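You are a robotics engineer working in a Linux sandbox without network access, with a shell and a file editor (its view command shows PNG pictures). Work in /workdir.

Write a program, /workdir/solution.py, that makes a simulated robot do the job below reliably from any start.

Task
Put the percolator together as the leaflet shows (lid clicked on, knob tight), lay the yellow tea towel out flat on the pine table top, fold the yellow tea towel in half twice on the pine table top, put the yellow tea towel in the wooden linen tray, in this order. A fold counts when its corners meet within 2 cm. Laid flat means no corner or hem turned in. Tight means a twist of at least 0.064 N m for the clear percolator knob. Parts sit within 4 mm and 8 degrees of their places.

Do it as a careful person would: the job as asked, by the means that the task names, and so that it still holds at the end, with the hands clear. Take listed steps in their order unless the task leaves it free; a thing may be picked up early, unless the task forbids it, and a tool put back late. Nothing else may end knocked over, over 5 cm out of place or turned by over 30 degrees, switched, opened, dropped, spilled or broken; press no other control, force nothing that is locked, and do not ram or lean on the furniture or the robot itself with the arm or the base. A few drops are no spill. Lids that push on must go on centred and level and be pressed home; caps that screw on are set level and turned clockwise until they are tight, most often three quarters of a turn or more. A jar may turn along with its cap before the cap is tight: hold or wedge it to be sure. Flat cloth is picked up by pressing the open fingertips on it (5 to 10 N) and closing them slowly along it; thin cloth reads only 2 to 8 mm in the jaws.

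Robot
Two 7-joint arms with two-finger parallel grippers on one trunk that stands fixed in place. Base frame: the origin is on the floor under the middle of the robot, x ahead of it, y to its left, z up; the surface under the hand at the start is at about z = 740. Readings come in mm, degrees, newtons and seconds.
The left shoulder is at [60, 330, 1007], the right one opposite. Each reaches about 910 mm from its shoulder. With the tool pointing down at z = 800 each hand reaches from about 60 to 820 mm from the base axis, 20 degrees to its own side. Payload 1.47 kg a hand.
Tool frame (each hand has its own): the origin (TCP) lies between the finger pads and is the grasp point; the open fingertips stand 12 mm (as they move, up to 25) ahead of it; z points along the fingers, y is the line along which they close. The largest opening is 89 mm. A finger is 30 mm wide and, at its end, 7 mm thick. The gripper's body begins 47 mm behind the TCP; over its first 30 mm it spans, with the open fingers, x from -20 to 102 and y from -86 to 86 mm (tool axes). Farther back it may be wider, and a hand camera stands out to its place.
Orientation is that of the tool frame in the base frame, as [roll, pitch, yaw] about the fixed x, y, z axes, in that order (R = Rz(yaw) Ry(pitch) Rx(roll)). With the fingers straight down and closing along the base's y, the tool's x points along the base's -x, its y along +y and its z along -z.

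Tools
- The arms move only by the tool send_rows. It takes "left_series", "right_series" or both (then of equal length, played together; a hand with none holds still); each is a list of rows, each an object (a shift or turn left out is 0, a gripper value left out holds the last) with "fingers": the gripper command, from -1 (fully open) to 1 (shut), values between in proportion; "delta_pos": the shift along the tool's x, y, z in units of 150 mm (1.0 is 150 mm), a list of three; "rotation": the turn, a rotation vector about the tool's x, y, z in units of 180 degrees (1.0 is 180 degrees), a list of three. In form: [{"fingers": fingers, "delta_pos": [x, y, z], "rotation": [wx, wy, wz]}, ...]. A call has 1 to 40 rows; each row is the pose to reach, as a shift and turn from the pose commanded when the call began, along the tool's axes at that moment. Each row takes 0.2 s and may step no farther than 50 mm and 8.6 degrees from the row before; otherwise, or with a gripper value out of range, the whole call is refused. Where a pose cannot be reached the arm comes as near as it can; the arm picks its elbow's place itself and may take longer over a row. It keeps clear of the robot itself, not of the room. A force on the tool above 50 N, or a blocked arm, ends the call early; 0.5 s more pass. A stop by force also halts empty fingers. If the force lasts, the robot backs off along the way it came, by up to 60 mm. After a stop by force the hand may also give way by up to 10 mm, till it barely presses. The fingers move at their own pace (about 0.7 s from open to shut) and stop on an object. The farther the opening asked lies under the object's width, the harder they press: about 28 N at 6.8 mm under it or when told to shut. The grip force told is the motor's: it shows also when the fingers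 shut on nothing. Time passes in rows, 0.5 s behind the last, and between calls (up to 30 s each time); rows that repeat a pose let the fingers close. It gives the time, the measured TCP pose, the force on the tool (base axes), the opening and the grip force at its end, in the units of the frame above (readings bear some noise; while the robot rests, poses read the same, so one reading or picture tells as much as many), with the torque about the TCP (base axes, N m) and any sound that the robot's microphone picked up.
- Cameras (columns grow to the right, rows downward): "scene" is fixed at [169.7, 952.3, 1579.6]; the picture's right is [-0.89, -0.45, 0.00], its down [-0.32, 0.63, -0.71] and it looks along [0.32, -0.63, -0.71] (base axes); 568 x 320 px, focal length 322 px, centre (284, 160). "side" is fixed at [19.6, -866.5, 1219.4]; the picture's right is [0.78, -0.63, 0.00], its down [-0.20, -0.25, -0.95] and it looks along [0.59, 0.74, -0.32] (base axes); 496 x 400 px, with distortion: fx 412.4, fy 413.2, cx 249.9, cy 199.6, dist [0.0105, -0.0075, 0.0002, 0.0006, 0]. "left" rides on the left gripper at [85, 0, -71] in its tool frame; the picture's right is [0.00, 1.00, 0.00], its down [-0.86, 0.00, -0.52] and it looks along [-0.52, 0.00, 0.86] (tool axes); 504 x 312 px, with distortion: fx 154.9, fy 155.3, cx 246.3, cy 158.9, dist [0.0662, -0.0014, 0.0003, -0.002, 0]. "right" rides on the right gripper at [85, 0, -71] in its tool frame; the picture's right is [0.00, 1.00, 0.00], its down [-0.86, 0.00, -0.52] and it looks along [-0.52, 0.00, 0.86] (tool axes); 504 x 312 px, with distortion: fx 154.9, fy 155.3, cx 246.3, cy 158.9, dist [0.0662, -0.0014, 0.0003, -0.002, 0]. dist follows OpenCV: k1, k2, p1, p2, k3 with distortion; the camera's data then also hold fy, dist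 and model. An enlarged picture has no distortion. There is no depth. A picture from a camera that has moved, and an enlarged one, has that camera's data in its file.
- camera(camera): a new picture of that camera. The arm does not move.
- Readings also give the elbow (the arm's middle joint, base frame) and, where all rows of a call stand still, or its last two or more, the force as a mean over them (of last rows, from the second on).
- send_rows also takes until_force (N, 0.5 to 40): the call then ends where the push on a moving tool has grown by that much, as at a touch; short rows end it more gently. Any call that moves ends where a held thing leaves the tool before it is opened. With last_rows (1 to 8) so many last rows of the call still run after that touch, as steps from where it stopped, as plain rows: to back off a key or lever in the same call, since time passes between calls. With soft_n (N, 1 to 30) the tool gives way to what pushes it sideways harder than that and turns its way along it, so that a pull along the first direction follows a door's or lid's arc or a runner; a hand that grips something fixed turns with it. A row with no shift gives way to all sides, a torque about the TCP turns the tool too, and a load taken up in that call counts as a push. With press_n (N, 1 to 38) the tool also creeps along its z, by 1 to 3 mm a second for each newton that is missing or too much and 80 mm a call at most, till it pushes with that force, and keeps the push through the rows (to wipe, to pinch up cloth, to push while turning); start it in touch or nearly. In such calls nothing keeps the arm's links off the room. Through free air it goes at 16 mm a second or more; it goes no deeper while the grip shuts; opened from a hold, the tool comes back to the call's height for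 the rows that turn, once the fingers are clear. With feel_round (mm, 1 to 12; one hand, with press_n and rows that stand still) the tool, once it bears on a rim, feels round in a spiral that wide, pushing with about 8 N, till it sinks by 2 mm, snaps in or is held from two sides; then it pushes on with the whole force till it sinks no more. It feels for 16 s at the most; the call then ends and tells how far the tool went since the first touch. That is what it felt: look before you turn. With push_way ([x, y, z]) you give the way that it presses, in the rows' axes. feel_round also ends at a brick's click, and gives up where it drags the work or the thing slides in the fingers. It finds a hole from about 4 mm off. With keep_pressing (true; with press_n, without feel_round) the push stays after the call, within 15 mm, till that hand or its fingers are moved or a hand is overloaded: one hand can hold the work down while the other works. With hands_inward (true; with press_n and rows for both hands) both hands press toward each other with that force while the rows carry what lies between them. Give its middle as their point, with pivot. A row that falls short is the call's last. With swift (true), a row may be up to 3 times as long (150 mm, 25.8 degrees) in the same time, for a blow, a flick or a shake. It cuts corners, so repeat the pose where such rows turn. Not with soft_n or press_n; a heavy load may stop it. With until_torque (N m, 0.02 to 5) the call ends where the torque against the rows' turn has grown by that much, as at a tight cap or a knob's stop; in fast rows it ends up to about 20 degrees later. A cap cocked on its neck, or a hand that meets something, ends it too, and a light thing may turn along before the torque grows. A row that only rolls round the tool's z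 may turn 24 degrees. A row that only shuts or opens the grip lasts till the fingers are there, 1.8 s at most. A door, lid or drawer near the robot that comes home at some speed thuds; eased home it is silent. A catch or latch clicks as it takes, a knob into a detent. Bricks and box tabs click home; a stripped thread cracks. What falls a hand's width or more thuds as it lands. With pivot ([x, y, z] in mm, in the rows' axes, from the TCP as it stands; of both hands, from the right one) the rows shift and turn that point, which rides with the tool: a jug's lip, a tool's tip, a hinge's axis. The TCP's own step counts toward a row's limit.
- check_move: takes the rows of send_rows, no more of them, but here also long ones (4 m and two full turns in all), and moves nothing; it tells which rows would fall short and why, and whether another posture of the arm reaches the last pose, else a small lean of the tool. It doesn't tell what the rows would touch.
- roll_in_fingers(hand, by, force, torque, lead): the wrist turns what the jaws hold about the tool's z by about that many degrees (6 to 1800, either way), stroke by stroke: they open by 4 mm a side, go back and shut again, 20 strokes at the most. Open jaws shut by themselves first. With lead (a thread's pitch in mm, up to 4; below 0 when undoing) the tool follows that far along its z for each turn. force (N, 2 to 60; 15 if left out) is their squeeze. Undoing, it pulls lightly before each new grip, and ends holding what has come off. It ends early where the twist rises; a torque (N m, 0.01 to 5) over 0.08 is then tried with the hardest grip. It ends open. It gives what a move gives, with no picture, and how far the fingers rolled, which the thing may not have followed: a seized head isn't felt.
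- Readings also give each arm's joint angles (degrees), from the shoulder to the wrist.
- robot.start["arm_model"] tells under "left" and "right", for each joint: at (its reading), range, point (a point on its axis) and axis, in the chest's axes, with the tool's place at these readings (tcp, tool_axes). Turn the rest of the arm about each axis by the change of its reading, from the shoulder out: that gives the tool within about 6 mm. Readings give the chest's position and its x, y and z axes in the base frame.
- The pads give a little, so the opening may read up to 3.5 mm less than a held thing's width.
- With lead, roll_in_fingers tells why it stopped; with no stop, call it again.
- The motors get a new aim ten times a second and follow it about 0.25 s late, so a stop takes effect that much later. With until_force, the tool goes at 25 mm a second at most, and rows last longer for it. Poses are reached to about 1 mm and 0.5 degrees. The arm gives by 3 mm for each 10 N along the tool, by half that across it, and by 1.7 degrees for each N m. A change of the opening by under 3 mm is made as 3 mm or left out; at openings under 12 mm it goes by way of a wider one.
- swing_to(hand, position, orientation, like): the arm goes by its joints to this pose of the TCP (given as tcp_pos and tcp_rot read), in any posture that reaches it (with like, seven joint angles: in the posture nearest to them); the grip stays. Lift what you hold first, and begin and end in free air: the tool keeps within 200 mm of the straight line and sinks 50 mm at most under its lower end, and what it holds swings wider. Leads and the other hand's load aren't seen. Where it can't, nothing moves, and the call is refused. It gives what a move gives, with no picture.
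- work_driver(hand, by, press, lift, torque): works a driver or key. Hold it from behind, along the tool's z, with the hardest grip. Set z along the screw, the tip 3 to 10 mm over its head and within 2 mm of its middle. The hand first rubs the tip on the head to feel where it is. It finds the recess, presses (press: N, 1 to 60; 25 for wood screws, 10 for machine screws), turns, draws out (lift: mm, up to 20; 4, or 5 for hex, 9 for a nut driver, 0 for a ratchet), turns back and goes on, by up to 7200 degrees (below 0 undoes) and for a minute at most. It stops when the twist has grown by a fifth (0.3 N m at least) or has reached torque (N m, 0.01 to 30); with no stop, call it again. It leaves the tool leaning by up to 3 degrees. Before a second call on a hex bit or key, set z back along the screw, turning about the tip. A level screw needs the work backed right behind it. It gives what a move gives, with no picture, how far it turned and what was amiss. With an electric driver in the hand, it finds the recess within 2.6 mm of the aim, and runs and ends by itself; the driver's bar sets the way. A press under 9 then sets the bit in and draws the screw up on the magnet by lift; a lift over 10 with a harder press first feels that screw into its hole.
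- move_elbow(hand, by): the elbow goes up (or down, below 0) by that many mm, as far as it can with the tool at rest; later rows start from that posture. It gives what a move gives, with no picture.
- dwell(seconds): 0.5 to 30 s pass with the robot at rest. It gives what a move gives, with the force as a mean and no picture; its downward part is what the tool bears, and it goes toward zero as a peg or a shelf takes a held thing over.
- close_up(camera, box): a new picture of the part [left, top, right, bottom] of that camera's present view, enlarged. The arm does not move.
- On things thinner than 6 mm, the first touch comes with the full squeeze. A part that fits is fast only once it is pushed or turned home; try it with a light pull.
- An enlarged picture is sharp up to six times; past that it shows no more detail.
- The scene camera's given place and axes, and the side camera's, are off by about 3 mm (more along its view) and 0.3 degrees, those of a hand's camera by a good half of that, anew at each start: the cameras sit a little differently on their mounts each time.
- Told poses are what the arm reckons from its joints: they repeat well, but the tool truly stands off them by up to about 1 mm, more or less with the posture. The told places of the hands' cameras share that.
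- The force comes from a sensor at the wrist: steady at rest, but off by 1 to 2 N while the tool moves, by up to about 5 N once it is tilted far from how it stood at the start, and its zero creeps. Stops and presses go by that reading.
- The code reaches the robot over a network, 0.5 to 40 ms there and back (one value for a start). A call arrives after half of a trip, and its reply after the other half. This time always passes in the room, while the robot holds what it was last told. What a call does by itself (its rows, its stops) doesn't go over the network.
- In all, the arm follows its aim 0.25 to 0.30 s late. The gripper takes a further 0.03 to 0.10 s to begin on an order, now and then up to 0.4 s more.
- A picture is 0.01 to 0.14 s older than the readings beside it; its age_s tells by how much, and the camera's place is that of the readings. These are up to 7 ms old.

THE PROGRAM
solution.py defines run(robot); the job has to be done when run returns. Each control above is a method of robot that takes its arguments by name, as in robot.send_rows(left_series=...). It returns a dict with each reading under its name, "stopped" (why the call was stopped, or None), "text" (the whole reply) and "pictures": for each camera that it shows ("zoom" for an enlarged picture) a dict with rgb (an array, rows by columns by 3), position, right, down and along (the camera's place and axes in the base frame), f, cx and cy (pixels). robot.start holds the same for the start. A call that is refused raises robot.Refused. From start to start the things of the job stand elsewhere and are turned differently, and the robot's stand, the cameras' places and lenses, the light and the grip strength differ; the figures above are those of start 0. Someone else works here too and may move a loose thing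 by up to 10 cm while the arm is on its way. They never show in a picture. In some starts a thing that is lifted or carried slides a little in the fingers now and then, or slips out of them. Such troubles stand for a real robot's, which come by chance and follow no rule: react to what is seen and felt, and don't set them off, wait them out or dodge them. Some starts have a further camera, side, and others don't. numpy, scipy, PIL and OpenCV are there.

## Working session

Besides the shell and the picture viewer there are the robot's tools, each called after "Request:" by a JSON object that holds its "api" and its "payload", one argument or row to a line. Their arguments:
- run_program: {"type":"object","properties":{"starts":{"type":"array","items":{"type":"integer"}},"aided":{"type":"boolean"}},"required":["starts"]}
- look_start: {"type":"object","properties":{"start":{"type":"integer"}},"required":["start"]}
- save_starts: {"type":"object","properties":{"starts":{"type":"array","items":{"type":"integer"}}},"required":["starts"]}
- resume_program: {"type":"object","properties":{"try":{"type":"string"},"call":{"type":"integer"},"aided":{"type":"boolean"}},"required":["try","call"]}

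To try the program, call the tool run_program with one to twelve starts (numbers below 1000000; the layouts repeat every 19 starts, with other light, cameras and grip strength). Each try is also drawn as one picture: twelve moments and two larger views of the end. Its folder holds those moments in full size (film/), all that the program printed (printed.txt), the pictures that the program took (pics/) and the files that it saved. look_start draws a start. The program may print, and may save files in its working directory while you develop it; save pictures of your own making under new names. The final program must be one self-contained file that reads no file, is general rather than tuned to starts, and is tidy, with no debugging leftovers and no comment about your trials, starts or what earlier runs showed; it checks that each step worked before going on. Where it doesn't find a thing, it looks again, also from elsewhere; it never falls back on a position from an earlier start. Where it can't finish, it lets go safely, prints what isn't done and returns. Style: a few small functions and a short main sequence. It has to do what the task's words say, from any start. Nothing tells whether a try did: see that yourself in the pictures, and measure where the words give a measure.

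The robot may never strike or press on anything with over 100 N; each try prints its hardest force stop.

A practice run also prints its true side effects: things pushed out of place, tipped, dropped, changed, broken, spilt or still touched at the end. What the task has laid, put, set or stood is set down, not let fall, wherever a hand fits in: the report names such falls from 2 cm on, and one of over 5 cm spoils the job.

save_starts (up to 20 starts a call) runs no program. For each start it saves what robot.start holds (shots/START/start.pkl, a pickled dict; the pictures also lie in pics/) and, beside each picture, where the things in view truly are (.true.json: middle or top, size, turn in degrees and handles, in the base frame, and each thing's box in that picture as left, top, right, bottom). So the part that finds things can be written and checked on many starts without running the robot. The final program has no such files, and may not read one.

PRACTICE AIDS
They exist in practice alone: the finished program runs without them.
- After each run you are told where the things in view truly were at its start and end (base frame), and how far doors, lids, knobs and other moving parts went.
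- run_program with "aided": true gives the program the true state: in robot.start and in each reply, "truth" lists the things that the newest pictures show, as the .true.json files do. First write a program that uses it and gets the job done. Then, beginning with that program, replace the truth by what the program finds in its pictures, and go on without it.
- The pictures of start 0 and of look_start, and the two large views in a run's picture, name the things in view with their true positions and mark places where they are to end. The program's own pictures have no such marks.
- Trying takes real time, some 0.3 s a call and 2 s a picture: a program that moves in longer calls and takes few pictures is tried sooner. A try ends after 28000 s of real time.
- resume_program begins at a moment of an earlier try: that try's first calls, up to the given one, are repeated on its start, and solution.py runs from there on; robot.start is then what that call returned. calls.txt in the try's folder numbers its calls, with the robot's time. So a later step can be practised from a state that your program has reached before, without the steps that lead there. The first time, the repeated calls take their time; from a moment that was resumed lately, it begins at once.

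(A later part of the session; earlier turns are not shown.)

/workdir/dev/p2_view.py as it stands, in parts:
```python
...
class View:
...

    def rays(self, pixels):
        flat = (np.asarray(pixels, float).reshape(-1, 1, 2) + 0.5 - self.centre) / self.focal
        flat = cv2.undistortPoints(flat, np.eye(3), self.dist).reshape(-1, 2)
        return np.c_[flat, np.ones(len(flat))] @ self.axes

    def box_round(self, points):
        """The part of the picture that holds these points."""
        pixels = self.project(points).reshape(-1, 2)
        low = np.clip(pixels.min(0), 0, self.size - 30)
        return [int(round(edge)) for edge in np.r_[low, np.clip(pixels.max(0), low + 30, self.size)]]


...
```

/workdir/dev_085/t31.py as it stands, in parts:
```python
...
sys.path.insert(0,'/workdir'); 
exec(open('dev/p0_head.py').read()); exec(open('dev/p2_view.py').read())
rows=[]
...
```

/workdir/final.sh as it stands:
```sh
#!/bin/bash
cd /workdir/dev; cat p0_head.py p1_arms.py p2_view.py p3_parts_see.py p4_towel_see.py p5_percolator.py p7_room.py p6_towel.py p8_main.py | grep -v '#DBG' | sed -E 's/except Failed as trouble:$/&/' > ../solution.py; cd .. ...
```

```bash
cd /workdir; python3 - <<'E'
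p='dev/p2_view.py'; s=open(p).read()
a=s.index('    def rays'); b=s.index('    def box_round')
s=s[:a]+s[b:]
open(p,'w').write(s)
E
./final.sh; cp solution.py final_a.py; grep -n "rays" solution.py; sed -n 1,75p solution.py
```

```text
1522 solution.py
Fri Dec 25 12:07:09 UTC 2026
338:    """The rays through the sharpest change of tone along each spoke of a ring."""
363:            return np.concatenate([np.hypot(*(off[:2] + rays[:, :2] * (height - off[2]) / rays[:, 2:]).T) - radius
364:                                   for rays, (radius, height, _) in zip(edges, rings)])
"""Assemble the percolator, then spread, fold and put away the tea towel."""
import collections
import contextlib
import itertools

import cv2
import numpy as np
from scipy import ndimage
from scipy.optimize import least_squares
from scipy.spatial.transform import Rotation

HANDS = ("left", "right")
SIDE = {"left": 1.0, "right": -1.0}
OPEN = 89.0
TABLE = 740.0


class Failed(Exception):
    """A step could not be done."""


def unit(v):
    v = np.asarray(v, float)
    return v / np.linalg.norm(v)


def norm(v):
    return float(np.linalg.norm(v))


def heading(v):
    return float(np.degrees(np.arctan2(v[1], v[0])))


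def toward(angle):
    return np.array([np.cos(np.radians(angle)), np.sin(np.radians(angle))])


def wrap(angle, period=360.0):
    return (angle + period / 2) % period - period / 2


# ---------------------------------------------------------------- moving the arms

def pose(xy, z, yaw, lean=(0.0, 0.0)):
    """A hand pose: place, turn about the vertical, and the way the fingers lean (degrees).

    At yaw 0 the fingers close along y and the camera is on the robot's side."""
    return np.array([xy[0], xy[1], z, yaw, lean[0], lean[1]], float)


def axes_of(p):
    lean = Rotation.from_rotvec([p[5], -p[4], 0.0], degrees=True)
    return (lean * Rotation.from_euler("z", p[3], degrees=True)).as_matrix() @ np.diag([-1.0, 1.0, -1.0])


def raised(p, dz):
    return p + [0, 0, dz, 0, 0, 0]


def shifted(p, xy):
    return p + [xy[0], xy[1], 0, 0, 0, 0]


def turned(p, angle):
    return p + [0, 0, 0, angle, 0, 0]


def fingertip(gap):
    """How far the fingertips stand ahead of the TCP at this opening."""
    return 25.0 - 13.0 * ((gap - 10.0) / 79.0) ** 2


class Arms:
    """The robot's controls, with poses in the base frame."""
```

```bash
cd /workdir; sed -n 312,372p solution.py
```

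```text
def ring_scores(views, rings, low, high, z, cell):
    """How well each place suits the foot of a part with these rings, from -1 to 1."""
    margin = int(50 / cell)
    total = 0.0
    for radius, height, sign in rings:
        plan = Plan(views, np.subtract(low, margin * cell), np.add(high, margin * cell), z + height, cell)
        slope = np.array(np.gradient(cv2.GaussianBlur(paleness(plan.rgb), (0, 0), 0.7)))
        slope *= morph(plan.seen, cv2.MORPH_ERODE, 3) / (np.hypot(*slope) + 0.03)
        out = np.mgrid[-margin:margin + 1, -margin:margin + 1] * cell
        far = np.hypot(*out) + 1e-6
        band = np.exp(-0.5 * ((far - radius) / (0.6 * cell)) ** 2)
        total = total - sign * sum(cv2.filter2D(s, -1, o / far * band / band.sum()) for s, o in zip(slope, out))
    inner = np.s_[margin:-margin, margin:-margin]
    return plan.xy[inner], total[inner] / len(rings)


def best_places(views, rings, z, count=2):
    """The places on the table's left half that suit these rings best."""
    xy, scores = ring_scores(views, rings, (190, 20), (760, 640), z, 1.5)
    peaks = scores == ndimage.maximum_filter(scores, 25)
    return [np.r_[place, z] for place in xy[peaks][np.argsort(-scores[peaks])[:count]]]


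def ring_edges(view, ring, foot, reach):
    """The rays through the sharpest change of tone along each spoke of a ring."""
    radius, height, sign = ring
    spokes = toward(np.arange(0, 360, 5 if radius > 6 else 15)).T
    radii = radius + np.linspace(-reach, reach, 41)
    points = foot + np.dstack([radii[:, None, None] * spokes, np.full((len(radii), len(spokes)), height)])
    tones = cv2.remap(view.rgb.min(-1).astype(np.float32), view.project(points).astype(np.float32), None,
                      cv2.INTER_LINEAR, borderMode=cv2.BORDER_REPLICATE)
    change = -sign * ndimage.gaussian_filter1d(tones, 2.5, axis=0, order=1, mode="nearest")
    return points[change.argmax(0), np.arange(len(spokes))] - view.eye


def fit_rings(view, rings, near, reach=12.0, level=False, drops=(0.0,)):
    """The foot of a part near this place, and the share of its edges that bear it out.

    Unless its `level` is known, the size of the rings tells how far away it is."""
    maps = [ring_scores([view], rings, near[:2] - reach, near[:2] + reach, near[2] - drop, 0.8) for drop in drops]
    best = np.argmax([scores.max() for _, scores in maps])
    xy, scores = maps[best]
    foot = np.r_[xy.reshape(-1, 2)[scores.argmax()], near[2] - drops[best]]
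    for width in (2.0, 1.2, 1.2):
        edges = [ring_edges(view, ring, foot, width) for ring in rings]

        def misses(guess):
            z = near[2] if level else guess[2]
            off = view.eye - [guess[0], guess[1], z]
            return np.concatenate([np.hypot(*(off[:2] + rays[:, :2] * (height - off[2]) / rays[:, 2:]).T) - radius
                                   for rays, (radius, height, _) in zip(edges, rings)])

        fit = least_squares(misses, foot, loss="cauchy", f_scale=0.25)
        foot = np.r_[fit.x[:2], near[2] if level else fit.x[2]]
    return foot, float(np.mean(np.abs(fit.fun) < 0.45))


# ---------------------------------------------------------------- seeing the towel
```

Request:
{"api": "run_program", "payload": {
  "starts": [114,115,116,117,118,119,120,121,122,123,124,125],
  "aided": false
}}

```text
start 114: the program ran to its end; ended at 2713 s after 1443 calls; force stops 0; side effects: none; picture: runs/093_start114/film.png
truly, at the start (base frame, mm): percolator pot middle [642.0, 453.0, 802.0], turned -110.0 degrees; pump stem middle [478.0, 328.0, 808.0], turned -87.0 degrees; grounds basket middle [470.0, 421.0, 764.0], turned -87.0 degrees; spreader plate middle [367.0, 337.0, 750.0], turned -87.0 degrees; percolator lid middle [365.0, 462.0, 756.0], turned -87.0 degrees; clear percolator knob middle [468.0, 510.0, 758.0], turned -87.0 degrees; yellow tea towel middle [495.0, 66.0, 764.0], its own corners [[411.0, -12.0, 741.0], [472.0, 118.0, 741.0], [432.0, 136.0, 741.0], [576.0, -43.0, 741.0]], 21% lying open; pine table top top [670.0, 98.0, 740.0], turned 90.0 degrees; linen box top [506.0, -154.0, 746.0], turned -92.0 degrees; wooden linen tray middle [506.0, -154.0, 762.0], turned -92.0 degrees
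truly, at the end (base frame, mm): percolator pot middle [653.0, 455.0, 802.0], turned -132.0 degrees; pump stem middle [660.0, 462.0, 808.0], turned -96.0 degrees; grounds basket middle [660.0, 463.0, 834.0], turned -110.0 degrees; spreader plate middle [660.0, 462.0, 860.0], turned -98.0 degrees; percolator lid middle [660.0, 462.0, 872.0], turned -117.0 degrees; clear percolator knob middle [660.0, 462.0, 887.0], turned 60.0 degrees; yellow tea towel middle [493.0, -153.0, 749.0], its own corners [[585.0, -63.0, 759.0], [582.0, -63.0, 747.0], [593.0, -63.0, 749.0], [587.0, -64.0, 751.0]], 26% lying open; pine table top top [670.0, 98.0, 740.0], turned 90.0 degrees; linen box top [503.0, -156.0, 746.0], turned -92.0 degrees; draining tray middle [415.0, 415.0, 746.0], turned -87.0 degrees; ginger tin middle [435.0, -635.0, 778.0], turned -95.0 degrees; nutmeg tin middle [515.0, -635.0, 778.0], turned -84.0 degrees; paprika tin middle [440.0, -730.0, 778.0], turned -86.0 degrees

start 115: the program ran to its end; ended at 2066 s after 1098 calls; force stops 0; side effects: none; picture: runs/093_start115/film.png
truly, at the start (base frame, mm): percolator pot middle [595.0, 433.0, 802.0], turned -15.0 degrees; pump stem middle [396.0, 311.0, 808.0], turned -94.0 degrees; grounds basket middle [398.0, 404.0, 764.0], turned -94.0 degrees; spreader plate middle [287.0, 333.0, 750.0], turned -94.0 degrees; percolator lid middle [298.0, 458.0, 756.0], turned -94.0 degrees; clear percolator knob middle [407.0, 493.0, 758.0], turned -94.0 degrees; yellow tea towel middle [445.0, 68.0, 768.0], its own corners [[354.0, 23.0, 741.0], [444.0, 116.0, 741.0], [386.0, 158.0, 741.0], [504.0, -56.0, 741.0]], 21% lying open; pine table top top [620.0, 98.0, 740.0], turned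 90.0 degrees; linen box top [448.0, -256.0, 746.0], turned -82.0 degrees; percolator leaflet middle [660.0, 111.0, 873.0], turned -95.0 degrees; wooden linen tray middle [448.0, -256.0, 762.0], turned -82.0 degrees; draining tray middle [343.0, 405.0, 746.0], turned -94.0 degrees; nylon bearing ring middle [555.0, 755.0, 744.0], turned -90.0 degrees
truly, at the end (base frame, mm): percolator pot middle [607.0, 434.0, 802.0], turned -32.0 degrees; pump stem middle [599.0, 439.0, 808.0], turned -96.0 degrees; grounds basket middle [599.0, 439.0, 834.0], turned -111.0 degrees; spreader plate middle [599.0, 438.0, 860.0], turned -100.0 degrees; percolator lid middle [599.0, 439.0, 872.0], turned -127.0 degrees; clear percolator knob middle [599.0, 439.0, 887.0], turned 56.0 degrees; yellow tea towel middle [437.0, -258.0, 750.0], its own corners [[511.0, -150.0, 747.0], [518.0, -160.0, 761.0], [525.0, -160.0, 750.0], [509.0, -151.0, 749.0]], 26% lying open; pine table top top [620.0, 98.0, 740.0], turned 90.0 degrees; linen box top [443.0, -258.0, 746.0], turned -82.0 degrees; draining tray middle [343.0, 405.0, 746.0], turned -94.0 degrees; ginger tin middle [385.0, -635.0, 778.0], turned -95.0 degrees; nutmeg tin middle [465.0, -635.0, 778.0], turned -84.0 degrees; wooden linen tray middle [443.0, -258.0, 762.0], turned -82.0 degrees; moving label middle [605.0, -615.0, 815.0], turned -90.0 degrees; paprika tin middle [390.0, -730.0, 778.0], turned -86.0 degrees; oregano tin middle [470.0, -730.0, 778.0], turned -93.0 degrees

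start 116: the program ran to its end; ended at 853 s after 487 calls; force stops 0; side effects: none; picture: runs/093_start116/film.png
truly, at the start (base frame, mm): percolator pot middle [570.0, 303.0, 802.0], turned 85.0 degrees; pump stem middle [438.0, 140.0, 808.0], turned -85.0 degrees; grounds basket middle [427.0, 232.0, 764.0], turned -85.0 degrees; spreader plate middle [327.0, 146.0, 750.0], turned -85.0 degrees; percolator lid middle [321.0, 271.0, 756.0], turned -85.0 degrees; clear percolator knob middle [423.0, 321.0, 758.0], turned -85.0 degrees; yellow tea towel middle [436.0, -98.0, 770.0], its own corners [[349.0, -153.0, 741.0], [428.0, -42.0, 741.0], [373.0, -4.0, 741.0], [545.0, -186.0, 781.0]], 19% lying open; pine table top top [620.0, -52.0, 740.0], turned 90.0 degrees; linen box top [427.0, -305.0, 746.0], turned -66.0 degrees; wooden linen tray middle [427.0, -305.0, 762.0], turned -66.0 degrees; draining tray middle [373.0, 225.0, 746.0], turned -85.0 degrees; percolator leaflet middle [720.0, -52.0, 873.0], turned -90.0 degrees
truly, at the end (base frame, mm): percolator pot middle [588.0, 293.0, 802.0], turned 62.0 degrees; pump stem middle [584.0, 284.0, 808.0], turned -85.0 degrees; grounds basket middle [584.0, 284.0, 834.0], turned -97.0 degrees; spreader plate middle [584.0, 284.0, 860.0], turned -76.0 degrees; percolator lid middle [584.0, 285.0, 872.0], turned -99.0 degrees; clear percolator knob middle [584.0, 285.0, 887.0], turned 68.0 degrees; yellow tea towel middle [427.0, -320.0, 750.0], its own corners [[494.0, -206.0, 752.0], [492.0, -208.0, 750.0], [479.0, -201.0, 747.0], [486.0, -206.0, 754.0]], 26% lying open; pine table top top [620.0, -52.0, 740.0], turned 90.0 degrees; linen box top [428.0, -307.0, 746.0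], turned -67.0 degrees; wooden linen tray middle [428.0, -307.0, 762.0], turned -67.0 degrees; draining tray middle [373.0, 225.0, 746.0], turned -85.0 degrees; nylon bearing ring middle [555.0, 605.0, 744.0], turned -90.0 degrees; swivel spout middle [650.0, 505.0, 792.0], turned -90.0 degrees

start 117: the program ran to its end; ended at 3211 s after 1534 calls; force stops 1, the hardest at 59 N; side effects: linen box was pushed out of place; picture: runs/093_start117/film.png
truly, at the start (base frame, mm): percolator pot middle [641.0, 379.0, 802.0], turned 130.0 degrees; pump stem middle [479.0, 237.0, 808.0], turned -80.0 degrees; grounds basket middle [460.0, 328.0, 764.0], turned -80.0 degrees; spreader plate middle [368.0, 232.0, 750.0], turned -80.0 degrees; percolator lid middle [350.0, 356.0, 756.0], turned -80.0 degrees; clear percolator knob middle [447.0, 416.0, 758.0], turned -80.0 degrees; yellow tea towel middle [508.0, -11.0, 766.0], its own corners [[423.0, -80.0, 741.0], [499.0, 40.0, 741.0], [454.0, 68.0, 761.0], [606.0, -94.0, 741.0]], 20% lying open; pine table top top [670.0, -2.0, 740.0], turned 90.0 degrees; linen box top [453.0, -306.0, 746.0], turned -97.0 degrees; draining tray middle [406.0, 315.0, 746.0], turned -80.0 degrees; wooden linen tray middle [453.0, -306.0, 762.0], turned -97.0 degrees
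truly, at the end (base frame, mm): percolator pot middle [653.0, 375.0, 802.0], turned 117.0 degrees; pump stem middle [657.0, 366.0, 808.0], turned -76.0 degrees; grounds basket middle [657.0, 366.0, 834.0], turned -88.0 degrees; spreader plate middle [657.0, 366.0, 860.0], turned -71.0 degrees; percolator lid middle [657.0, 367.0, 872.0], turned -93.0 degrees; clear percolator knob middle [657.0, 367.0, 887.0], turned 79.0 degrees; yellow tea towel middle [518.0, -112.0, 744.0], its own corners [[554.0, 82.0, 752.0], [589.0, -329.0, 759.0], [342.0, -310.0, 741.0], [408.0, 118.0, 741.0]], 76% lying open; pine table top top [670.0, -2.0, 740.0], turned 90.0 degrees; linen box top [361.0, -535.0, 746.0], turned -90.0 degrees; wooden linen tray middle [361.0, -535.0, 762.0], turned -90.0 degrees; draining tray middle [406.0, 315.0, 746.0], turned -80.0 degrees; ginger tin middle [435.0, -735.0, 778.0], turned -95.0 degrees
Stopped: the towel would not lie flat. Not done: lay the towel flat; fold it twice; put it in the linen tray; slide that tray back to its place.

start 118: the program ran to its end; ended at 1610 s after 870 calls; force stops 0; side effects: none; picture: runs/093_start118/film.png
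truly, at the start (base frame, mm): percolator pot middle [597.0, 314.0, 802.0], turned -53.0 degrees; pump stem middle [441.0, 218.0, 808.0], turned -92.0 degrees; grounds basket middle [442.0, 311.0, 764.0], turned -92.0 degrees; spreader plate middle [332.0, 238.0, 750.0], turned -92.0 degrees; percolator lid middle [341.0, 362.0, 756.0], turned -92.0 degrees; clear percolator knob middle [448.0, 400.0, 758.0], turned -92.0 degrees; yellow tea towel middle [431.0, -59.0, 765.0], its own corners [[345.0, -129.0, 741.0], [420.0, 2.0, 741.0], [378.0, 32.0, 744.0], [528.0, -143.0, 741.0]], 20% lying open; pine table top top [670.0, -2.0, 740.0], turned 90.0 degrees; linen box top [485.0, -324.0, 746.0], turned -85.0 degrees; draining tray middle [387.0, 311.0, 746.0], turned -92.0 degrees; wooden linen tray middle [485.0, -324.0, 762.0], turned -85.0 degrees
truly, at the end (base frame, mm): percolator pot middle [613.0, 306.0, 802.0], turned -73.0 degrees; pump stem middle [610.0, 316.0, 808.0], turned -96.0 degrees; grounds basket middle [610.0, 316.0, 834.0], turned -109.0 degrees; spreader plate middle [610.0, 315.0, 860.0], turned -94.0 degrees; percolator lid middle [610.0, 315.0, 872.0], turned -120.0 degrees; clear percolator knob middle [610.0, 315.0, 887.0], turned 57.0 degrees; yellow tea towel middle [475.0, -338.0, 750.0], its own corners [[574.0, -255.0, 760.0], [562.0, -245.0, 747.0], [574.0, -252.0, 749.0], [579.0, -255.0, 756.0]], 26% lying open; pine table top top [670.0, -2.0, 740.0], turned 90.0 degrees; linen box top [481.0, -322.0, 746.0], turned -86.0 degrees; draining tray middle [387.0, 311.0, 746.0], turned -92.0 degrees; wooden linen tray middle [481.0, -322.0, 762.0], turned -86.0 degrees; ginger tin middle [435.0, -735.0, 778.0], turned -95.0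 degrees

start 119: the program ran to its end; ended at 952 s after 554 calls; force stops 0; side effects: none; picture: runs/093_start119/film.png
truly, at the start (base frame, mm): percolator pot middle [557.0, 432.0, 802.0], turned 156.0 degrees; pump stem middle [402.0, 332.0, 808.0], turned -88.0 degrees; grounds basket middle [396.0, 425.0, 764.0], turned -88.0 degrees; spreader plate middle [291.0, 343.0, 750.0], turned -88.0 degrees; percolator lid middle [291.0, 468.0, 756.0], turned -88.0 degrees; clear percolator knob middle [395.0, 514.0, 758.0], turned -88.0 degrees; yellow tea towel middle [452.0, 87.0, 769.0], its own corners [[370.0, 15.0, 741.0], [440.0, 128.0, 741.0], [395.0, 168.0, 741.0], [536.0, 1.0, 741.0]], 19% lying open; pine table top top [620.0, 98.0, 740.0], turned 90.0 degrees; linen box top [436.0, -236.0, 746.0], turned -94.0 degrees; draining tray middle [341.0, 420.0, 746.0], turned -88.0 degrees; swivel spout middle [650.0, 655.0, 792.0], turned -90.0 degrees; spout rest middle [653.0, 655.0, 763.0], turned -90.0 degrees; wooden linen tray middle [436.0, -236.0, 762.0], turned -94.0 degrees; percolator leaflet middle [714.0, 105.0, 873.0], turned -89.0 degrees; nylon bearing ring middle [555.0, 755.0, 744.0], turned -90.0 degrees
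truly, at the end (base frame, mm): percolator pot middle [573.0, 433.0, 802.0], turned 139.0 degrees; pump stem middle [581.0, 426.0, 808.0], turned -94.0 degrees; grounds basket middle [582.0, 426.0, 834.0], turned -111.0 degrees; spreader plate middle [582.0, 426.0, 860.0], turned -106.0 degrees; percolator lid middle [581.0, 426.0, 872.0], turned -124.0 degrees; clear percolator knob middle [581.0, 426.0, 887.0], turned 66.0 degrees; yellow tea towel middle [427.0, -247.0, 750.0], its own corners [[543.0, -182.0, 756.0], [535.0, -174.0, 748.0], [537.0, -175.0, 747.0], [535.0, -180.0, 760.0]], 26% lying open; pine table top top [620.0, 98.0, 740.0], turned 90.0 degrees; linen box top [429.0, -237.0, 746.0], turned -94.0 degrees; draining tray middle [341.0, 420.0, 746.0], turned -88.0 degrees; ginger tin middle [385.0, -635.0, 778.0], turned -95.0 degrees; nutmeg tin middle [465.0, -635.0, 778.0], turned -84.0 degrees; wooden linen tray middle [429.0, -237.0, 762.0], turned -94.0 degrees; moving label middle [605.0, -615.0, 815.0], turned -90.0 degrees; paprika tin middle [390.0, -730.0, 778.0], turned -86.0 degrees; oregano tin middle [470.0, -730.0, 778.0], turned -93.0 degrees

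start 120: the program ran to its end; ended at 815 s after 474 calls; force stops 0; side effects: none; picture: runs/093_start120/film.png
truly, at the start (base frame, mm): percolator pot middle [582.0, 331.0, 802.0], turned 137.0 degrees; pump stem middle [402.0, 176.0, 808.0], turned -89.0 degrees; grounds basket middle [398.0, 269.0, 764.0], turned -89.0 degrees; spreader plate middle [291.0, 189.0, 750.0], turned -89.0 degrees; percolator lid middle [294.0, 315.0, 756.0], turned -89.0 degrees; clear percolator knob middle [400.0, 358.0, 758.0], turned -89.0 degrees; yellow tea towel middle [452.0, -98.0, 767.0], its own corners [[369.0, -162.0, 741.0], [423.0, -44.0, 741.0], [389.0, -30.0, 741.0], [539.0, -188.0, 741.0]], 20% lying open; pine table top top [620.0, -52.0, 740.0], turned 90.0 degrees; linen box top [396.0, -347.0, 746.0], turned -86.0 degrees; draining tray middle [343.0, 265.0, 746.0], turned -89.0 degrees; wooden linen tray middle [396.0, -347.0, 762.0], turned -86.0 degrees; percolator leaflet middle [687.0, -56.0, 873.0], turned -92.0 degrees
truly, at the end (base frame, mm): percolator pot middle [597.0, 332.0, 802.0], turned 120.0 degrees; pump stem middle [602.0, 324.0, 808.0], turned -83.0 degrees; grounds basket middle [602.0, 324.0, 834.0], turned -98.0 degrees; spreader plate middle [602.0, 323.0, 860.0], turned -76.0 degrees; percolator lid middle [601.0, 324.0, 872.0], turned -103.0 degrees; clear percolator knob middle [601.0, 324.0, 887.0], turned 68.0 degrees; yellow tea towel middle [394.0, -349.0, 751.0], its own corners [[499.0, -268.0, 755.0], [497.0, -267.0, 748.0], [493.0, -268.0, 747.0], [484.0, -265.0, 754.0]], 25% lying open; pine table top top [620.0, -52.0, 740.0], turned 90.0 degrees; linen box top [397.0, -351.0, 746.0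], turned -87.0 degrees; wooden linen tray middle [397.0, -351.0, 762.0], turned -87.0 degrees; draining tray middle [343.0, 265.0, 746.0], turned -89.0 degrees; nylon bearing ring middle [555.0, 605.0, 744.0], turned -90.0 degrees; swivel spout middle [650.0, 505.0, 792.0], turned -90.0 degrees

start 121: the program ran to its end; ended at 1319 s after 705 calls; force stops 0; side effects: none; picture: runs/093_start121/film.png
truly, at the start (base frame, mm): percolator pot middle [583.0, 285.0, 802.0], turned 156.0 degrees; pump stem middle [394.0, 192.0, 808.0], turned -94.0 degrees; grounds basket middle [398.0, 285.0, 764.0], turned -94.0 degrees; spreader plate middle [286.0, 215.0, 750.0], turned -94.0 degrees; percolator lid middle [299.0, 340.0, 756.0], turned -94.0 degrees; clear percolator knob middle [408.0, 374.0, 758.0], turned -94.0 degrees; yellow tea towel middle [450.0, -7.0, 768.0], its own corners [[366.0, -70.0, 741.0], [448.0, 29.0, 741.0], [395.0, 70.0, 741.0], [527.0, -123.0, 741.0]], 20% lying open; pine table top top [620.0, -2.0, 740.0], turned 90.0 degrees; linen box top [400.0, -338.0, 746.0], turned -98.0 degrees; draining tray middle [343.0, 286.0, 746.0], turned -94.0 degrees; wooden linen tray middle [400.0, -338.0, 762.0], turned -98.0 degrees; percolator leaflet middle [697.0, -20.0, 873.0], turned -93.0 degrees
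truly, at the end (base frame, mm): percolator pot middle [601.0, 283.0, 802.0], turned 137.0 degrees; pump stem middle [608.0, 277.0, 808.0], turned -93.0 degrees; grounds basket middle [608.0, 277.0, 834.0], turned -112.0 degrees; spreader plate middle [608.0, 276.0, 860.0], turned -93.0 degrees; percolator lid middle [608.0, 276.0, 872.0], turned -122.0 degrees; clear percolator knob middle [608.0, 276.0, 887.0], turned 54.0 degrees; yellow tea towel middle [389.0, -329.0, 750.0], its own corners [[494.0, -254.0, 747.0], [491.0, -253.0, 754.0], [498.0, -255.0, 753.0], [493.0, -256.0, 749.0]], 26% lying open; pine table top top [620.0, -2.0, 740.0], turned 90.0 degrees; linen box top [397.0, -334.0, 746.0], turned -98.0 degrees; wooden linen tray middle [397.0, -334.0, 762.0], turned -98.0 degrees; draining tray middle [343.0, 286.0, 746.0], turned -94.0 degrees; ginger tin middle [385.0, -735.0, 778.0], turned -95.0 degrees; nutmeg tin middle [465.0, -735.0, 778.0], turned -84.0 degrees; swivel spout middle [650.0, 555.0, 792.0], turned -90.0 degrees

start 122: the program ran to its end; ended at 828 s after 473 calls; force stops 0; side effects: none; picture: runs/093_start122/film.png
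truly, at the start (base frame, mm): percolator pot middle [560.0, 366.0, 802.0], turned 5.0 degrees; pump stem middle [394.0, 219.0, 808.0], turned -92.0 degrees; grounds basket middle [395.0, 312.0, 764.0], turned -92.0 degrees; spreader plate middle [285.0, 238.0, 750.0], turned -92.0 degrees; percolator lid middle [294.0, 363.0, 756.0], turned -92.0 degrees; clear percolator knob middle [402.0, 400.0, 758.0], turned -92.0 degrees; yellow tea towel middle [485.0, 4.0, 765.0], its own corners [[389.0, -63.0, 741.0], [478.0, 45.0, 741.0], [429.0, 83.0, 741.0], [545.0, -135.0, 741.0]], 23% lying open; pine table top top [620.0, -2.0, 740.0], turned 90.0 degrees; linen box top [447.0, -363.0, 746.0], turned -91.0 degrees; draining tray middle [340.0, 311.0, 746.0], turned -92.0 degrees; percolator leaflet middle [690.0, -3.0, 873.0], turned -86.0 degrees; wooden linen tray middle [447.0, -363.0, 762.0], turned -91.0 degrees
truly, at the end (base frame, mm): percolator pot middle [576.0, 360.0, 802.0], turned -26.0 degrees; pump stem middle [568.0, 364.0, 808.0], turned -101.0 degrees; grounds basket middle [568.0, 364.0, 834.0], turned -116.0 degrees; spreader plate middle [568.0, 364.0, 860.0], turned -97.0 degrees; percolator lid middle [567.0, 364.0, 872.0], turned -128.0 degrees; clear percolator knob middle [567.0, 364.0, 887.0], turned 49.0 degrees; yellow tea towel middle [437.0, -375.0, 749.0], its own corners [[537.0, -287.0, 755.0], [531.0, -287.0, 749.0], [533.0, -283.0, 747.0], [530.0, -289.0, 756.0]], 26% lying open; pine table top top [620.0, -2.0, 740.0], turned 90.0 degrees; linen box top [447.0, -366.0, 746.0], turned -90.0 degrees; wooden linen tray middle [447.0, -366.0, 762.0], turned -90.0 degrees; draining tray middle [340.0, 311.0, 746.0], turned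 -92.0 degrees; ginger tin middle [385.0, -735.0, 778.0], turned -95.0 degrees; nutmeg tin middle [465.0, -735.0, 778.0], turned -84.0 degrees; swivel spout middle [650.0, 555.0, 792.0], turned -90.0 degrees

start 123: the program ran to its end; ended at 4172 s after 2155 calls; force stops 0; side effects: none; picture: runs/093_start123/film.png
truly, at the start (base frame, mm): percolator pot middle [585.0, 344.0, 802.0], turned 6.0 degrees; pump stem middle [401.0, 196.0, 808.0], turned -99.0 degrees; grounds basket middle [413.0, 288.0, 764.0], turned -99.0 degrees; spreader plate middle [295.0, 229.0, 750.0], turned -99.0 degrees; percolator lid middle [319.0, 351.0, 756.0], turned -99.0 degrees; clear percolator knob middle [430.0, 376.0, 758.0], turned -99.0 degrees; yellow tea towel middle [461.0, 15.0, 769.0], its own corners [[373.0, -44.0, 741.0], [462.0, 75.0, 741.0], [404.0, 115.0, 743.0], [535.0, -88.0, 741.0]], 20% lying open; pine table top top [620.0, -2.0, 740.0], turned 90.0 degrees; linen box top [409.0, -358.0, 746.0], turned -88.0 degrees; percolator leaflet middle [676.0, 32.0, 873.0], turned -93.0 degrees; draining tray middle [358.0, 294.0, 746.0], turned -99.0 degrees; wooden linen tray middle [409.0, -358.0, 762.0], turned -88.0 degrees
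truly, at the end (base frame, mm): percolator pot middle [596.0, 329.0, 802.0], turned -26.0 degrees; pump stem middle [588.0, 332.0, 808.0], turned -109.0 degrees; grounds basket middle [588.0, 332.0, 834.0], turned -124.0 degrees; spreader plate middle [588.0, 332.0, 860.0], turned -107.0 degrees; percolator lid middle [588.0, 333.0, 872.0], turned -136.0 degrees; clear percolator knob middle [588.0, 333.0, 887.0], turned 42.0 degrees; yellow tea towel middle [403.0, -365.0, 750.0], its own corners [[504.0, -288.0, 764.0], [500.0, -281.0, 748.0], [508.0, -282.0, 749.0], [502.0, -286.0, 764.0]], 26% lying open; pine table top top [620.0, -2.0, 740.0], turned 90.0 degrees; linen box top [408.0, -358.0, 746.0], turned -88.0 degrees; wooden linen tray middle [408.0, -358.0, 762.0], turned -88.0 degrees; draining tray middle [358.0, 294.0, 746.0], turned -99.0 degrees; ginger tin middle [385.0, -735.0, 778.0], turned -95.0 degrees; nutmeg tin middle [465.0, -735.0, 778.0], turned -84.0 degrees; swivel spout middle [650.0, 555.0, 792.0], turned -90.0 degrees

start 124: the program ran to its end; ended at 2039 s after 1061 calls; force stops 0; side effects: none; picture: runs/093_start124/film.png
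truly, at the start (base frame, mm): percolator pot middle [585.0, 320.0, 802.0], turned -130.0 degrees; pump stem middle [397.0, 204.0, 808.0], turned -96.0 degrees; grounds basket middle [404.0, 297.0, 764.0], turned -96.0 degrees; spreader plate middle [289.0, 231.0, 750.0], turned -96.0 degrees; percolator lid middle [307.0, 355.0, 756.0], turned -96.0 degrees; clear percolator knob middle [417.0, 385.0, 758.0], turned -96.0 degrees; yellow tea towel middle [428.0, -73.0, 770.0], its own corners [[344.0, -139.0, 741.0], [419.0, -14.0, 741.0], [374.0, 5.0, 741.0], [511.0, -164.0, 741.0]], 19% lying open; pine table top top [620.0, -2.0, 740.0], turned 90.0 degrees; linen box top [379.0, -332.0, 746.0], turned -85.0 degrees; draining tray middle [349.0, 300.0, 746.0], turned -96.0 degrees; percolator leaflet middle [700.0, -24.0, 873.0], turned -92.0 degrees; wooden linen tray middle [379.0, -332.0, 762.0], turned -85.0 degrees
truly, at the end (base frame, mm): percolator pot middle [598.0, 320.0, 802.0], turned -151.0 degrees; pump stem middle [607.0, 325.0, 808.0], turned -98.0 degrees; grounds basket middle [607.0, 325.0, 834.0], turned -113.0 degrees; spreader plate middle [608.0, 325.0, 860.0], turned -95.0 degrees; percolator lid middle [607.0, 325.0, 872.0], turned -125.0 degrees; clear percolator knob middle [607.0, 325.0, 887.0], turned 53.0 degrees; yellow tea towel middle [364.0, -336.0, 750.0], its own corners [[453.0, -239.0, 751.0], [447.0, -238.0, 752.0], [450.0, -239.0, 757.0], [444.0, -239.0, 748.0]], 26% lying open; pine table top top [620.0, -2.0, 740.0], turned 90.0 degrees; linen box top [375.0, -332.0, 746.0], turned -84.0 degrees; wooden linen tray middle [375.0, -332.0, 762.0], turned -84.0 degrees; draining tray middle [349.0, 300.0, 746.0],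 turned -96.0 degrees; ginger tin middle [385.0, -735.0, 778.0], turned -95.0 degrees; nutmeg tin middle [465.0, -735.0, 778.0], turned -84.0 degrees; swivel spout middle [650.0, 555.0, 792.0], turned -90.0 degrees

start 125: the program ran to its end; ended at 802 s after 474 calls; force stops 0; side effects: none; picture: runs/093_start125/film.png
truly, at the start (base frame, mm): percolator pot middle [592.0, 484.0, 802.0], turned 75.0 degrees; pump stem middle [421.0, 294.0, 808.0], turned -96.0 degrees; grounds basket middle [428.0, 387.0, 764.0], turned -96.0 degrees; spreader plate middle [314.0, 320.0, 750.0], turned -96.0 degrees; percolator lid middle [330.0, 444.0, 756.0], turned -96.0 degrees; clear percolator knob middle [440.0, 475.0, 758.0], turned -96.0 degrees; yellow tea towel middle [403.0, 49.0, 766.0], its own corners [[327.0, -33.0, 741.0], [378.0, 94.0, 741.0], [346.0, 115.0, 741.0], [518.0, -13.0, 743.0]], 20% lying open; pine table top top [620.0, 98.0, 740.0], turned 90.0 degrees; linen box top [406.0, -227.0, 746.0], turned -90.0 degrees; draining tray middle [373.0, 390.0, 746.0], turned -96.0 degrees; percolator leaflet middle [713.0, 83.0, 873.0], turned -91.0 degrees; wooden linen tray middle [406.0, -227.0, 762.0], turned -90.0 degrees; swivel spout middle [650.0, 655.0, 792.0], turned -90.0 degrees; spout rest middle [653.0, 655.0, 763.0], turned -90.0 degrees
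truly, at the end (base frame, mm): percolator pot middle [610.0, 483.0, 802.0], turned 54.0 degrees; pump stem middle [605.0, 476.0, 808.0], turned -95.0 degrees; grounds basket middle [605.0, 476.0, 834.0], turned -110.0 degrees; spreader plate middle [605.0, 476.0, 860.0], turned -99.0 degrees; percolator lid middle [604.0, 475.0, 872.0], turned -124.0 degrees; clear percolator knob middle [604.0, 475.0, 887.0], turned 58.0 degrees; yellow tea towel middle [402.0, -236.0, 750.0], its own corners [[511.0, -163.0, 752.0], [501.0, -151.0, 749.0], [501.0, -152.0, 747.0], [504.0, -159.0, 752.0]], 26% lying open; pine table top top [620.0, 98.0, 740.0], turned 90.0 degrees; linen box top [403.0, -226.0, 746.0], turned -90.0 degrees; draining tray middle [373.0, 390.0, 746.0], turned -96.0 degrees; ginger tin middle [385.0, -635.0, 778.0], turned -95.0 degrees; nutmeg tin middle [465.0, -635.0, 778.0], turned -84.0 degrees; wooden linen tray middle [403.0, -226.0, 762.0], turned -90.0 degrees; moving label middle [605.0, -615.0, 815.0], turned -90.0 degrees; paprika tin middle [390.0, -730.0, 778.0], turned -86.0 degrees; oregano tin middle [470.0, -730.0, 778.0], turned -93.0 degrees
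```

```bash
cd /workdir; for s in 114 115 117 118 123 124; do echo $s $(ls runs/093_start$s/pics | wc -l); done; ls runs/093_start117 runs/093_start117/pics | head -30; head -5 runs/093_start117/calls.txt; cat dev/mont.py; cat dev/p7_room.py
```

```text
114 668
115 540
117 620
118 456
123 944
124 520
runs/093_start117:
calls.txt
film
film.png
pics
printed.txt
solution.py

runs/093_start117/pics:
000_left.json
000_left.png
000_right.json
000_right.png
000_scene.json
000_scene.png
000_side.json
000_side.png
005_left.json
005_left.png
006_zoom.json
006_zoom.png
007_left.json
007_left.png
008_zoom.json
008_zoom.png
011_left.json
011_left.png
012_zoom.json
012_zoom.png
015_left.json
1 1.0 s dwell
2 7.3 s swing_to
3 8.7 s send_rows
4 8.7 s camera
5 8.7 s close_up
import sys,glob
from PIL import Image,ImageDraw
# usage: mont.py out cols width files...
out,cols,w=sys.argv[1],int(sys.argv[2]),int(sys.argv[3]); fs=sys.argv[4:]
ims=[]
for f in fs:
    im=Image.open(f).convert('RGB'); im=im.resize((w,int(im.height*w/im.width)),Image.LANCZOS)
    ImageDraw.Draw(im).text((3,3),f.split('/')[1][:14]+' '+f.split('/')[-1] if f.count('/')>1 else f.split('/')[-1],fill=(255,0,255)); ims.append(im)
rows=[ims[i:i+cols] for i in range(0,len(ims),cols)]
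W=Image.new('RGB',(w*cols,sum(max(i.height for i in r) for r in rows))); y=0
for r in rows:
    for k,i in enumerate(r): W.paste(i,(k*w,y))
    y+=max(i.height for i in r)
W.save(out)
# ---------------------------------------------------------------- making room

TRAY_LENGTH, TRAY_WIDTH, TRAY_RIM = 285.0, 225.0, TABLE + 45.0


def rectangle(length, width):
    """A closed line that runs clockwise."""
    return np.array([[1, 1], [1, -1], [-1, -1], [-1, 1], [1, 1]]) * [length / 2, width / 2]


def placed(points, middle, yaw):
    return middle + points @ np.array([toward(yaw), toward(yaw + 90)])


def best_match(plan, tone, lines, yaws):
    """Where lines with the higher tone on their left suit the plan best: (score up to 1, middle, yaw)."""
    slope = np.array(np.gradient(cv2.GaussianBlur(tone, (0, 0), 0.8)))
    slope *= morph(plan.seen, cv2.MORPH_ERODE, 3) / (np.hypot(*slope) + 0.03)
    edges = [edge for line in lines for edge in zip(line, line[1:])]
    points = np.concatenate([np.linspace(a, b, int(norm(b - a))) for a, b in edges]) / plan.cell
    normals = np.concatenate([[toward(heading(b - a) + 90)] * int(norm(b - a)) for a, b in edges])
    margin = int(np.linalg.norm(points, axis=1).max()) + 1
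    found = []
    for yaw in yaws:
        stencil = np.zeros((2 * margin + 1, 2 * margin + 1, 2), np.float32)
        cells = np.rint(placed(points, margin, yaw)).astype(int)
        np.add.at(stencil, tuple(cells.T), placed(normals, 0, yaw) / len(points))
        scores = sum(cv2.filter2D(slope[k], -1, stencil[..., k], borderType=cv2.BORDER_CONSTANT) for k in (0, 1))
        found.append((scores.max(), plan.xy.reshape(-1, 2)[scores.argmax()], yaw))
    return max(found, key=lambda match: match[0])


def steepest(plan, axis):
    """Where the pine's warm colour sets in along x (axis 0) or y (axis 1)."""
    tone = lab_of(plan.rgb)[..., 1:].sum(-1)
    across = np.ma.median(np.ma.array(tone, mask=~plan.seen), axis=1 - axis).filled(np.nan)
    rise = np.nan_to_num(ndimage.gaussian_filter1d(across, 1.5, order=1, mode="nearest"))
    if rise.max() < 1.2:
        raise Failed("the table's edge was not found")
    log('   edge', axis, round(rise.max(), 1))  #DBG
    return plan.low[axis] + plan.cell * rise.argmax()


def see_table(view):
    """The table's front and right edges, and the draining tray's right end."""
    front = steepest(Plan([view], (140, -350), (340, 150), TABLE, 2.0), 0) + 4
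    right = steepest(Plan([view], (front + 420, -650), (front + 560, -300), TABLE, 2.0), 1)
    plan = Plan([view], (front, right + 200), (front + 400, 480), TABLE + 8, 2.0)
    _, red, yellow = np.moveaxis(lab_of(plan.rgb), -1, 0)
    teal = largest(morph((red < -7) & (yellow < 18), cv2.MORPH_OPEN, 3))
    if teal.sum() < 1500:
        raise Failed("the draining tray was not found")
    return front, right, plan.xy[teal][:, 1].min()


def see_leaflet(view):
    """The middle of the leaflet's foot, and how far its nearer end stands out before that."""
    plan = Plan([view], (480, -400), (800, 450), TABLE, 2.0)
    score, foot, yaw = best_match(plan, paleness(plan.rgb), [np.array([[0, 210], [0, -210]])], np.arange(-25.0, 25.0))
    log('   leaflet', round(score, 2), foot, yaw)  #DBG
    if score < 0.4:
        raise Failed("the leaflet was not found")
    return foot, 210 * abs(toward(yaw)[1])


def see_tray(view, low, high, yaw=0.0):
    """The linen tray's rim is darker than the table, and the walls inside are darker again."""
    plan = Plan([view], low, high, TRAY_RIM, 2.0)
    lines = [rectangle(TRAY_LENGTH - less, TRAY_WIDTH - less) for less in (9, 21)]
    tone = np.log(plan.rgb.mean(-1, dtype=np.float32) + 25)
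    return best_match(plan, tone, lines, round(yaw) + np.arange(-60.0, 60.0))


def park(arms, *hands):
    goals = {h: pose((330, 450 * SIDE[h]), TABLE + 340, 70 * SIDE[h]) for h in hands}
    arms.travel(goals, TABLE + 260, gap=OPEN)
    for hand, goal in goals.items():
        arms.swing(hand, goal)


def survey(arms, see):
    """Look over the whole table, from one place after another till `see` finds what it seeks."""
    def look(stand):
        arms.travel({"left": pose(stand, TABLE + 400, 0, (-10, 0))}, TABLE + 260, gap=OPEN)
        return see(arms.picture("left", patch((140, -650), (780, 480), TABLE)))

    stands = itertools.cycle(((400, 0), (370, 90), (440, -40), (350, 20)))
    return persist(lambda: look(next(stands)))


def push_leaflet(arms, wanted):
    """Push the leaflet back a little if it stands nearer than wanted; returns where it then begins."""
    def at(x, height):
        return {h: pose((x, foot[1] - 30 + 110 * SIDE[h]), TABLE + 32 + height, 20 * SIDE[h]) for h in HANDS}

    foot, slant = survey(arms, see_leaflet)
    if foot[0] - slant < wanted - 8:
        start, end = foot[0] - 0.7 * slant - 32, np.clip(wanted, foot[0], foot[0] + 38) - 3
        park(arms, "left")
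        arms.travel(at(start, 55), TABLE + 210, gap=0)
        touched = arms.move(at(start, 0), speed=25, until_force=3)
        height = arms.place("left")[2] - TABLE - 27 if touched else 0.0
        arms.move(at(start, height))
        arms.move(at(end - 13 + 0.5 * height, height), speed=25, until_force=20)
        arms.move(at(end - 35, 180))
        park(arms, "left", "right")
        foot, slant = survey(arms, see_leaflet)
    return foot[0] - slant


class Tray:
    """The right hand's work on the linen tray."""

    def __init__(self, arms, near, aside):
        self.arms, self.middle, self.yaw = arms, near, 0.0
        self.aside = aside, 0.0
        self.home = self.slide(*self.aside)

    def find(self):
        """Measure its place from straight above; returns the picture."""
        for shift in ((0, 0), (0, 0), (0, 150), (0, 0), (60, -120), (0, 0)):
            near = self.middle + shift
            out = unit(near - self.arms.shoulder["right"])
            stand = pose(near - 59 * out, TABLE + 310, heading(out) - 180, 18 * out)
            self.arms.travel({"right": stand}, TABLE + 260, gap=OPEN)
            view = self.arms.picture("right", patch(near - 240, near + 240, TRAY_RIM))
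            score, middle, yaw = see_tray(view, near - 260, near + 260, self.yaw)
            log('TRAY', round(score, 2), middle, yaw, *[np.r_[middle - t['centre'][:2], yaw - t['yaw'] - 90] for t in self.arms.robot.seen if 'linen tray' in t['name']])  #DBG
            if score > 0.4:
                self.middle, self.yaw = middle, yaw
                if norm(middle - near) < 45:
                    return view
        raise Failed("the linen tray was not found")

    def off_the_walls(self, xy):
        """The nearest place inside that leaves room for shut fingers."""
        room = np.array([TRAY_LENGTH / 2 - 27, TRAY_WIDTH / 2 - 30])
        return placed(np.clip(placed(xy - self.middle, 0, -self.yaw), -room, room), self.middle, self.yaw)

    def drag(self, middle, yaw):
        """Slide it by its right wall; returns whether the hand had hold of that."""
        arms = self.arms
        start, *way = (pose(xy + (TRAY_WIDTH / 2 - 3) * toward(turn - 90), TRAY_RIM + 6, turn - 180)
                       for xy, turn in zip(np.linspace(self.middle, middle, 7), np.linspace(self.yaw, yaw, 7)))
        arms.travel({"right": raised(start, 32)}, TABLE + 200, gap=28)
        arms.move({"right": start}, speed=25, until_force=5)
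        held = arms.place("right")[2] < start[2] + 6
        if held:
            arms.fingers(["right"], 0)
            held = 2 < arms.gap("right") < 10
        say(arms, 'wall', 'right')  #DBG
        if held:
            arms.move({"right": way}, speed=80, spin=25)
            self.middle, self.yaw = middle, yaw
        arms.fingers(["right"], 22)
        arms.move({"right": raised(arms.aim["right"], 60)}, speed=100)
        return held

    def slide(self, middle, yaw):
        """Bring it to this place; returns the place that the hand truly took it from."""
        holds = []
        for _ in range(6):
            self.find()
            if not any(holds):
                origin = self.middle, self.yaw
            elif not any(holds[:-1]) and norm(self.middle - middle) > 25:
                origin = origin[0] + self.middle - middle, origin[1]
            if norm(self.middle - middle) < 15 and abs(self.yaw - yaw) < 6:
                park(self.arms, "right")
                return origin
            holds.append(self.drag(middle, yaw))
        raise Failed("the linen tray could not be slid to its place")


def make_room(arms, pot):
    """Slide the linen tray aside; returns it, and the corners of the part of the table that is then clear."""
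    park(arms, "left", "right")
    front, edge, drainer = survey(arms, see_table)
    room_truth(arms, front, edge, drainer)  #DBG
    left = min(drainer, pot[1] - 145)
    right = max(min(left - 590, -355), edge + 66)
    near = survey(arms, lambda view: see_tray(view, (front - 30, edge - 100), (front + 520, drainer)))[1]
    park(arms, "left")
    tray = Tray(arms, near, np.array([front + 180, right - TRAY_WIDTH / 2]))
    return tray, (front, right), (push_leaflet(arms, max(front + 15, 270) + 372), left)
```

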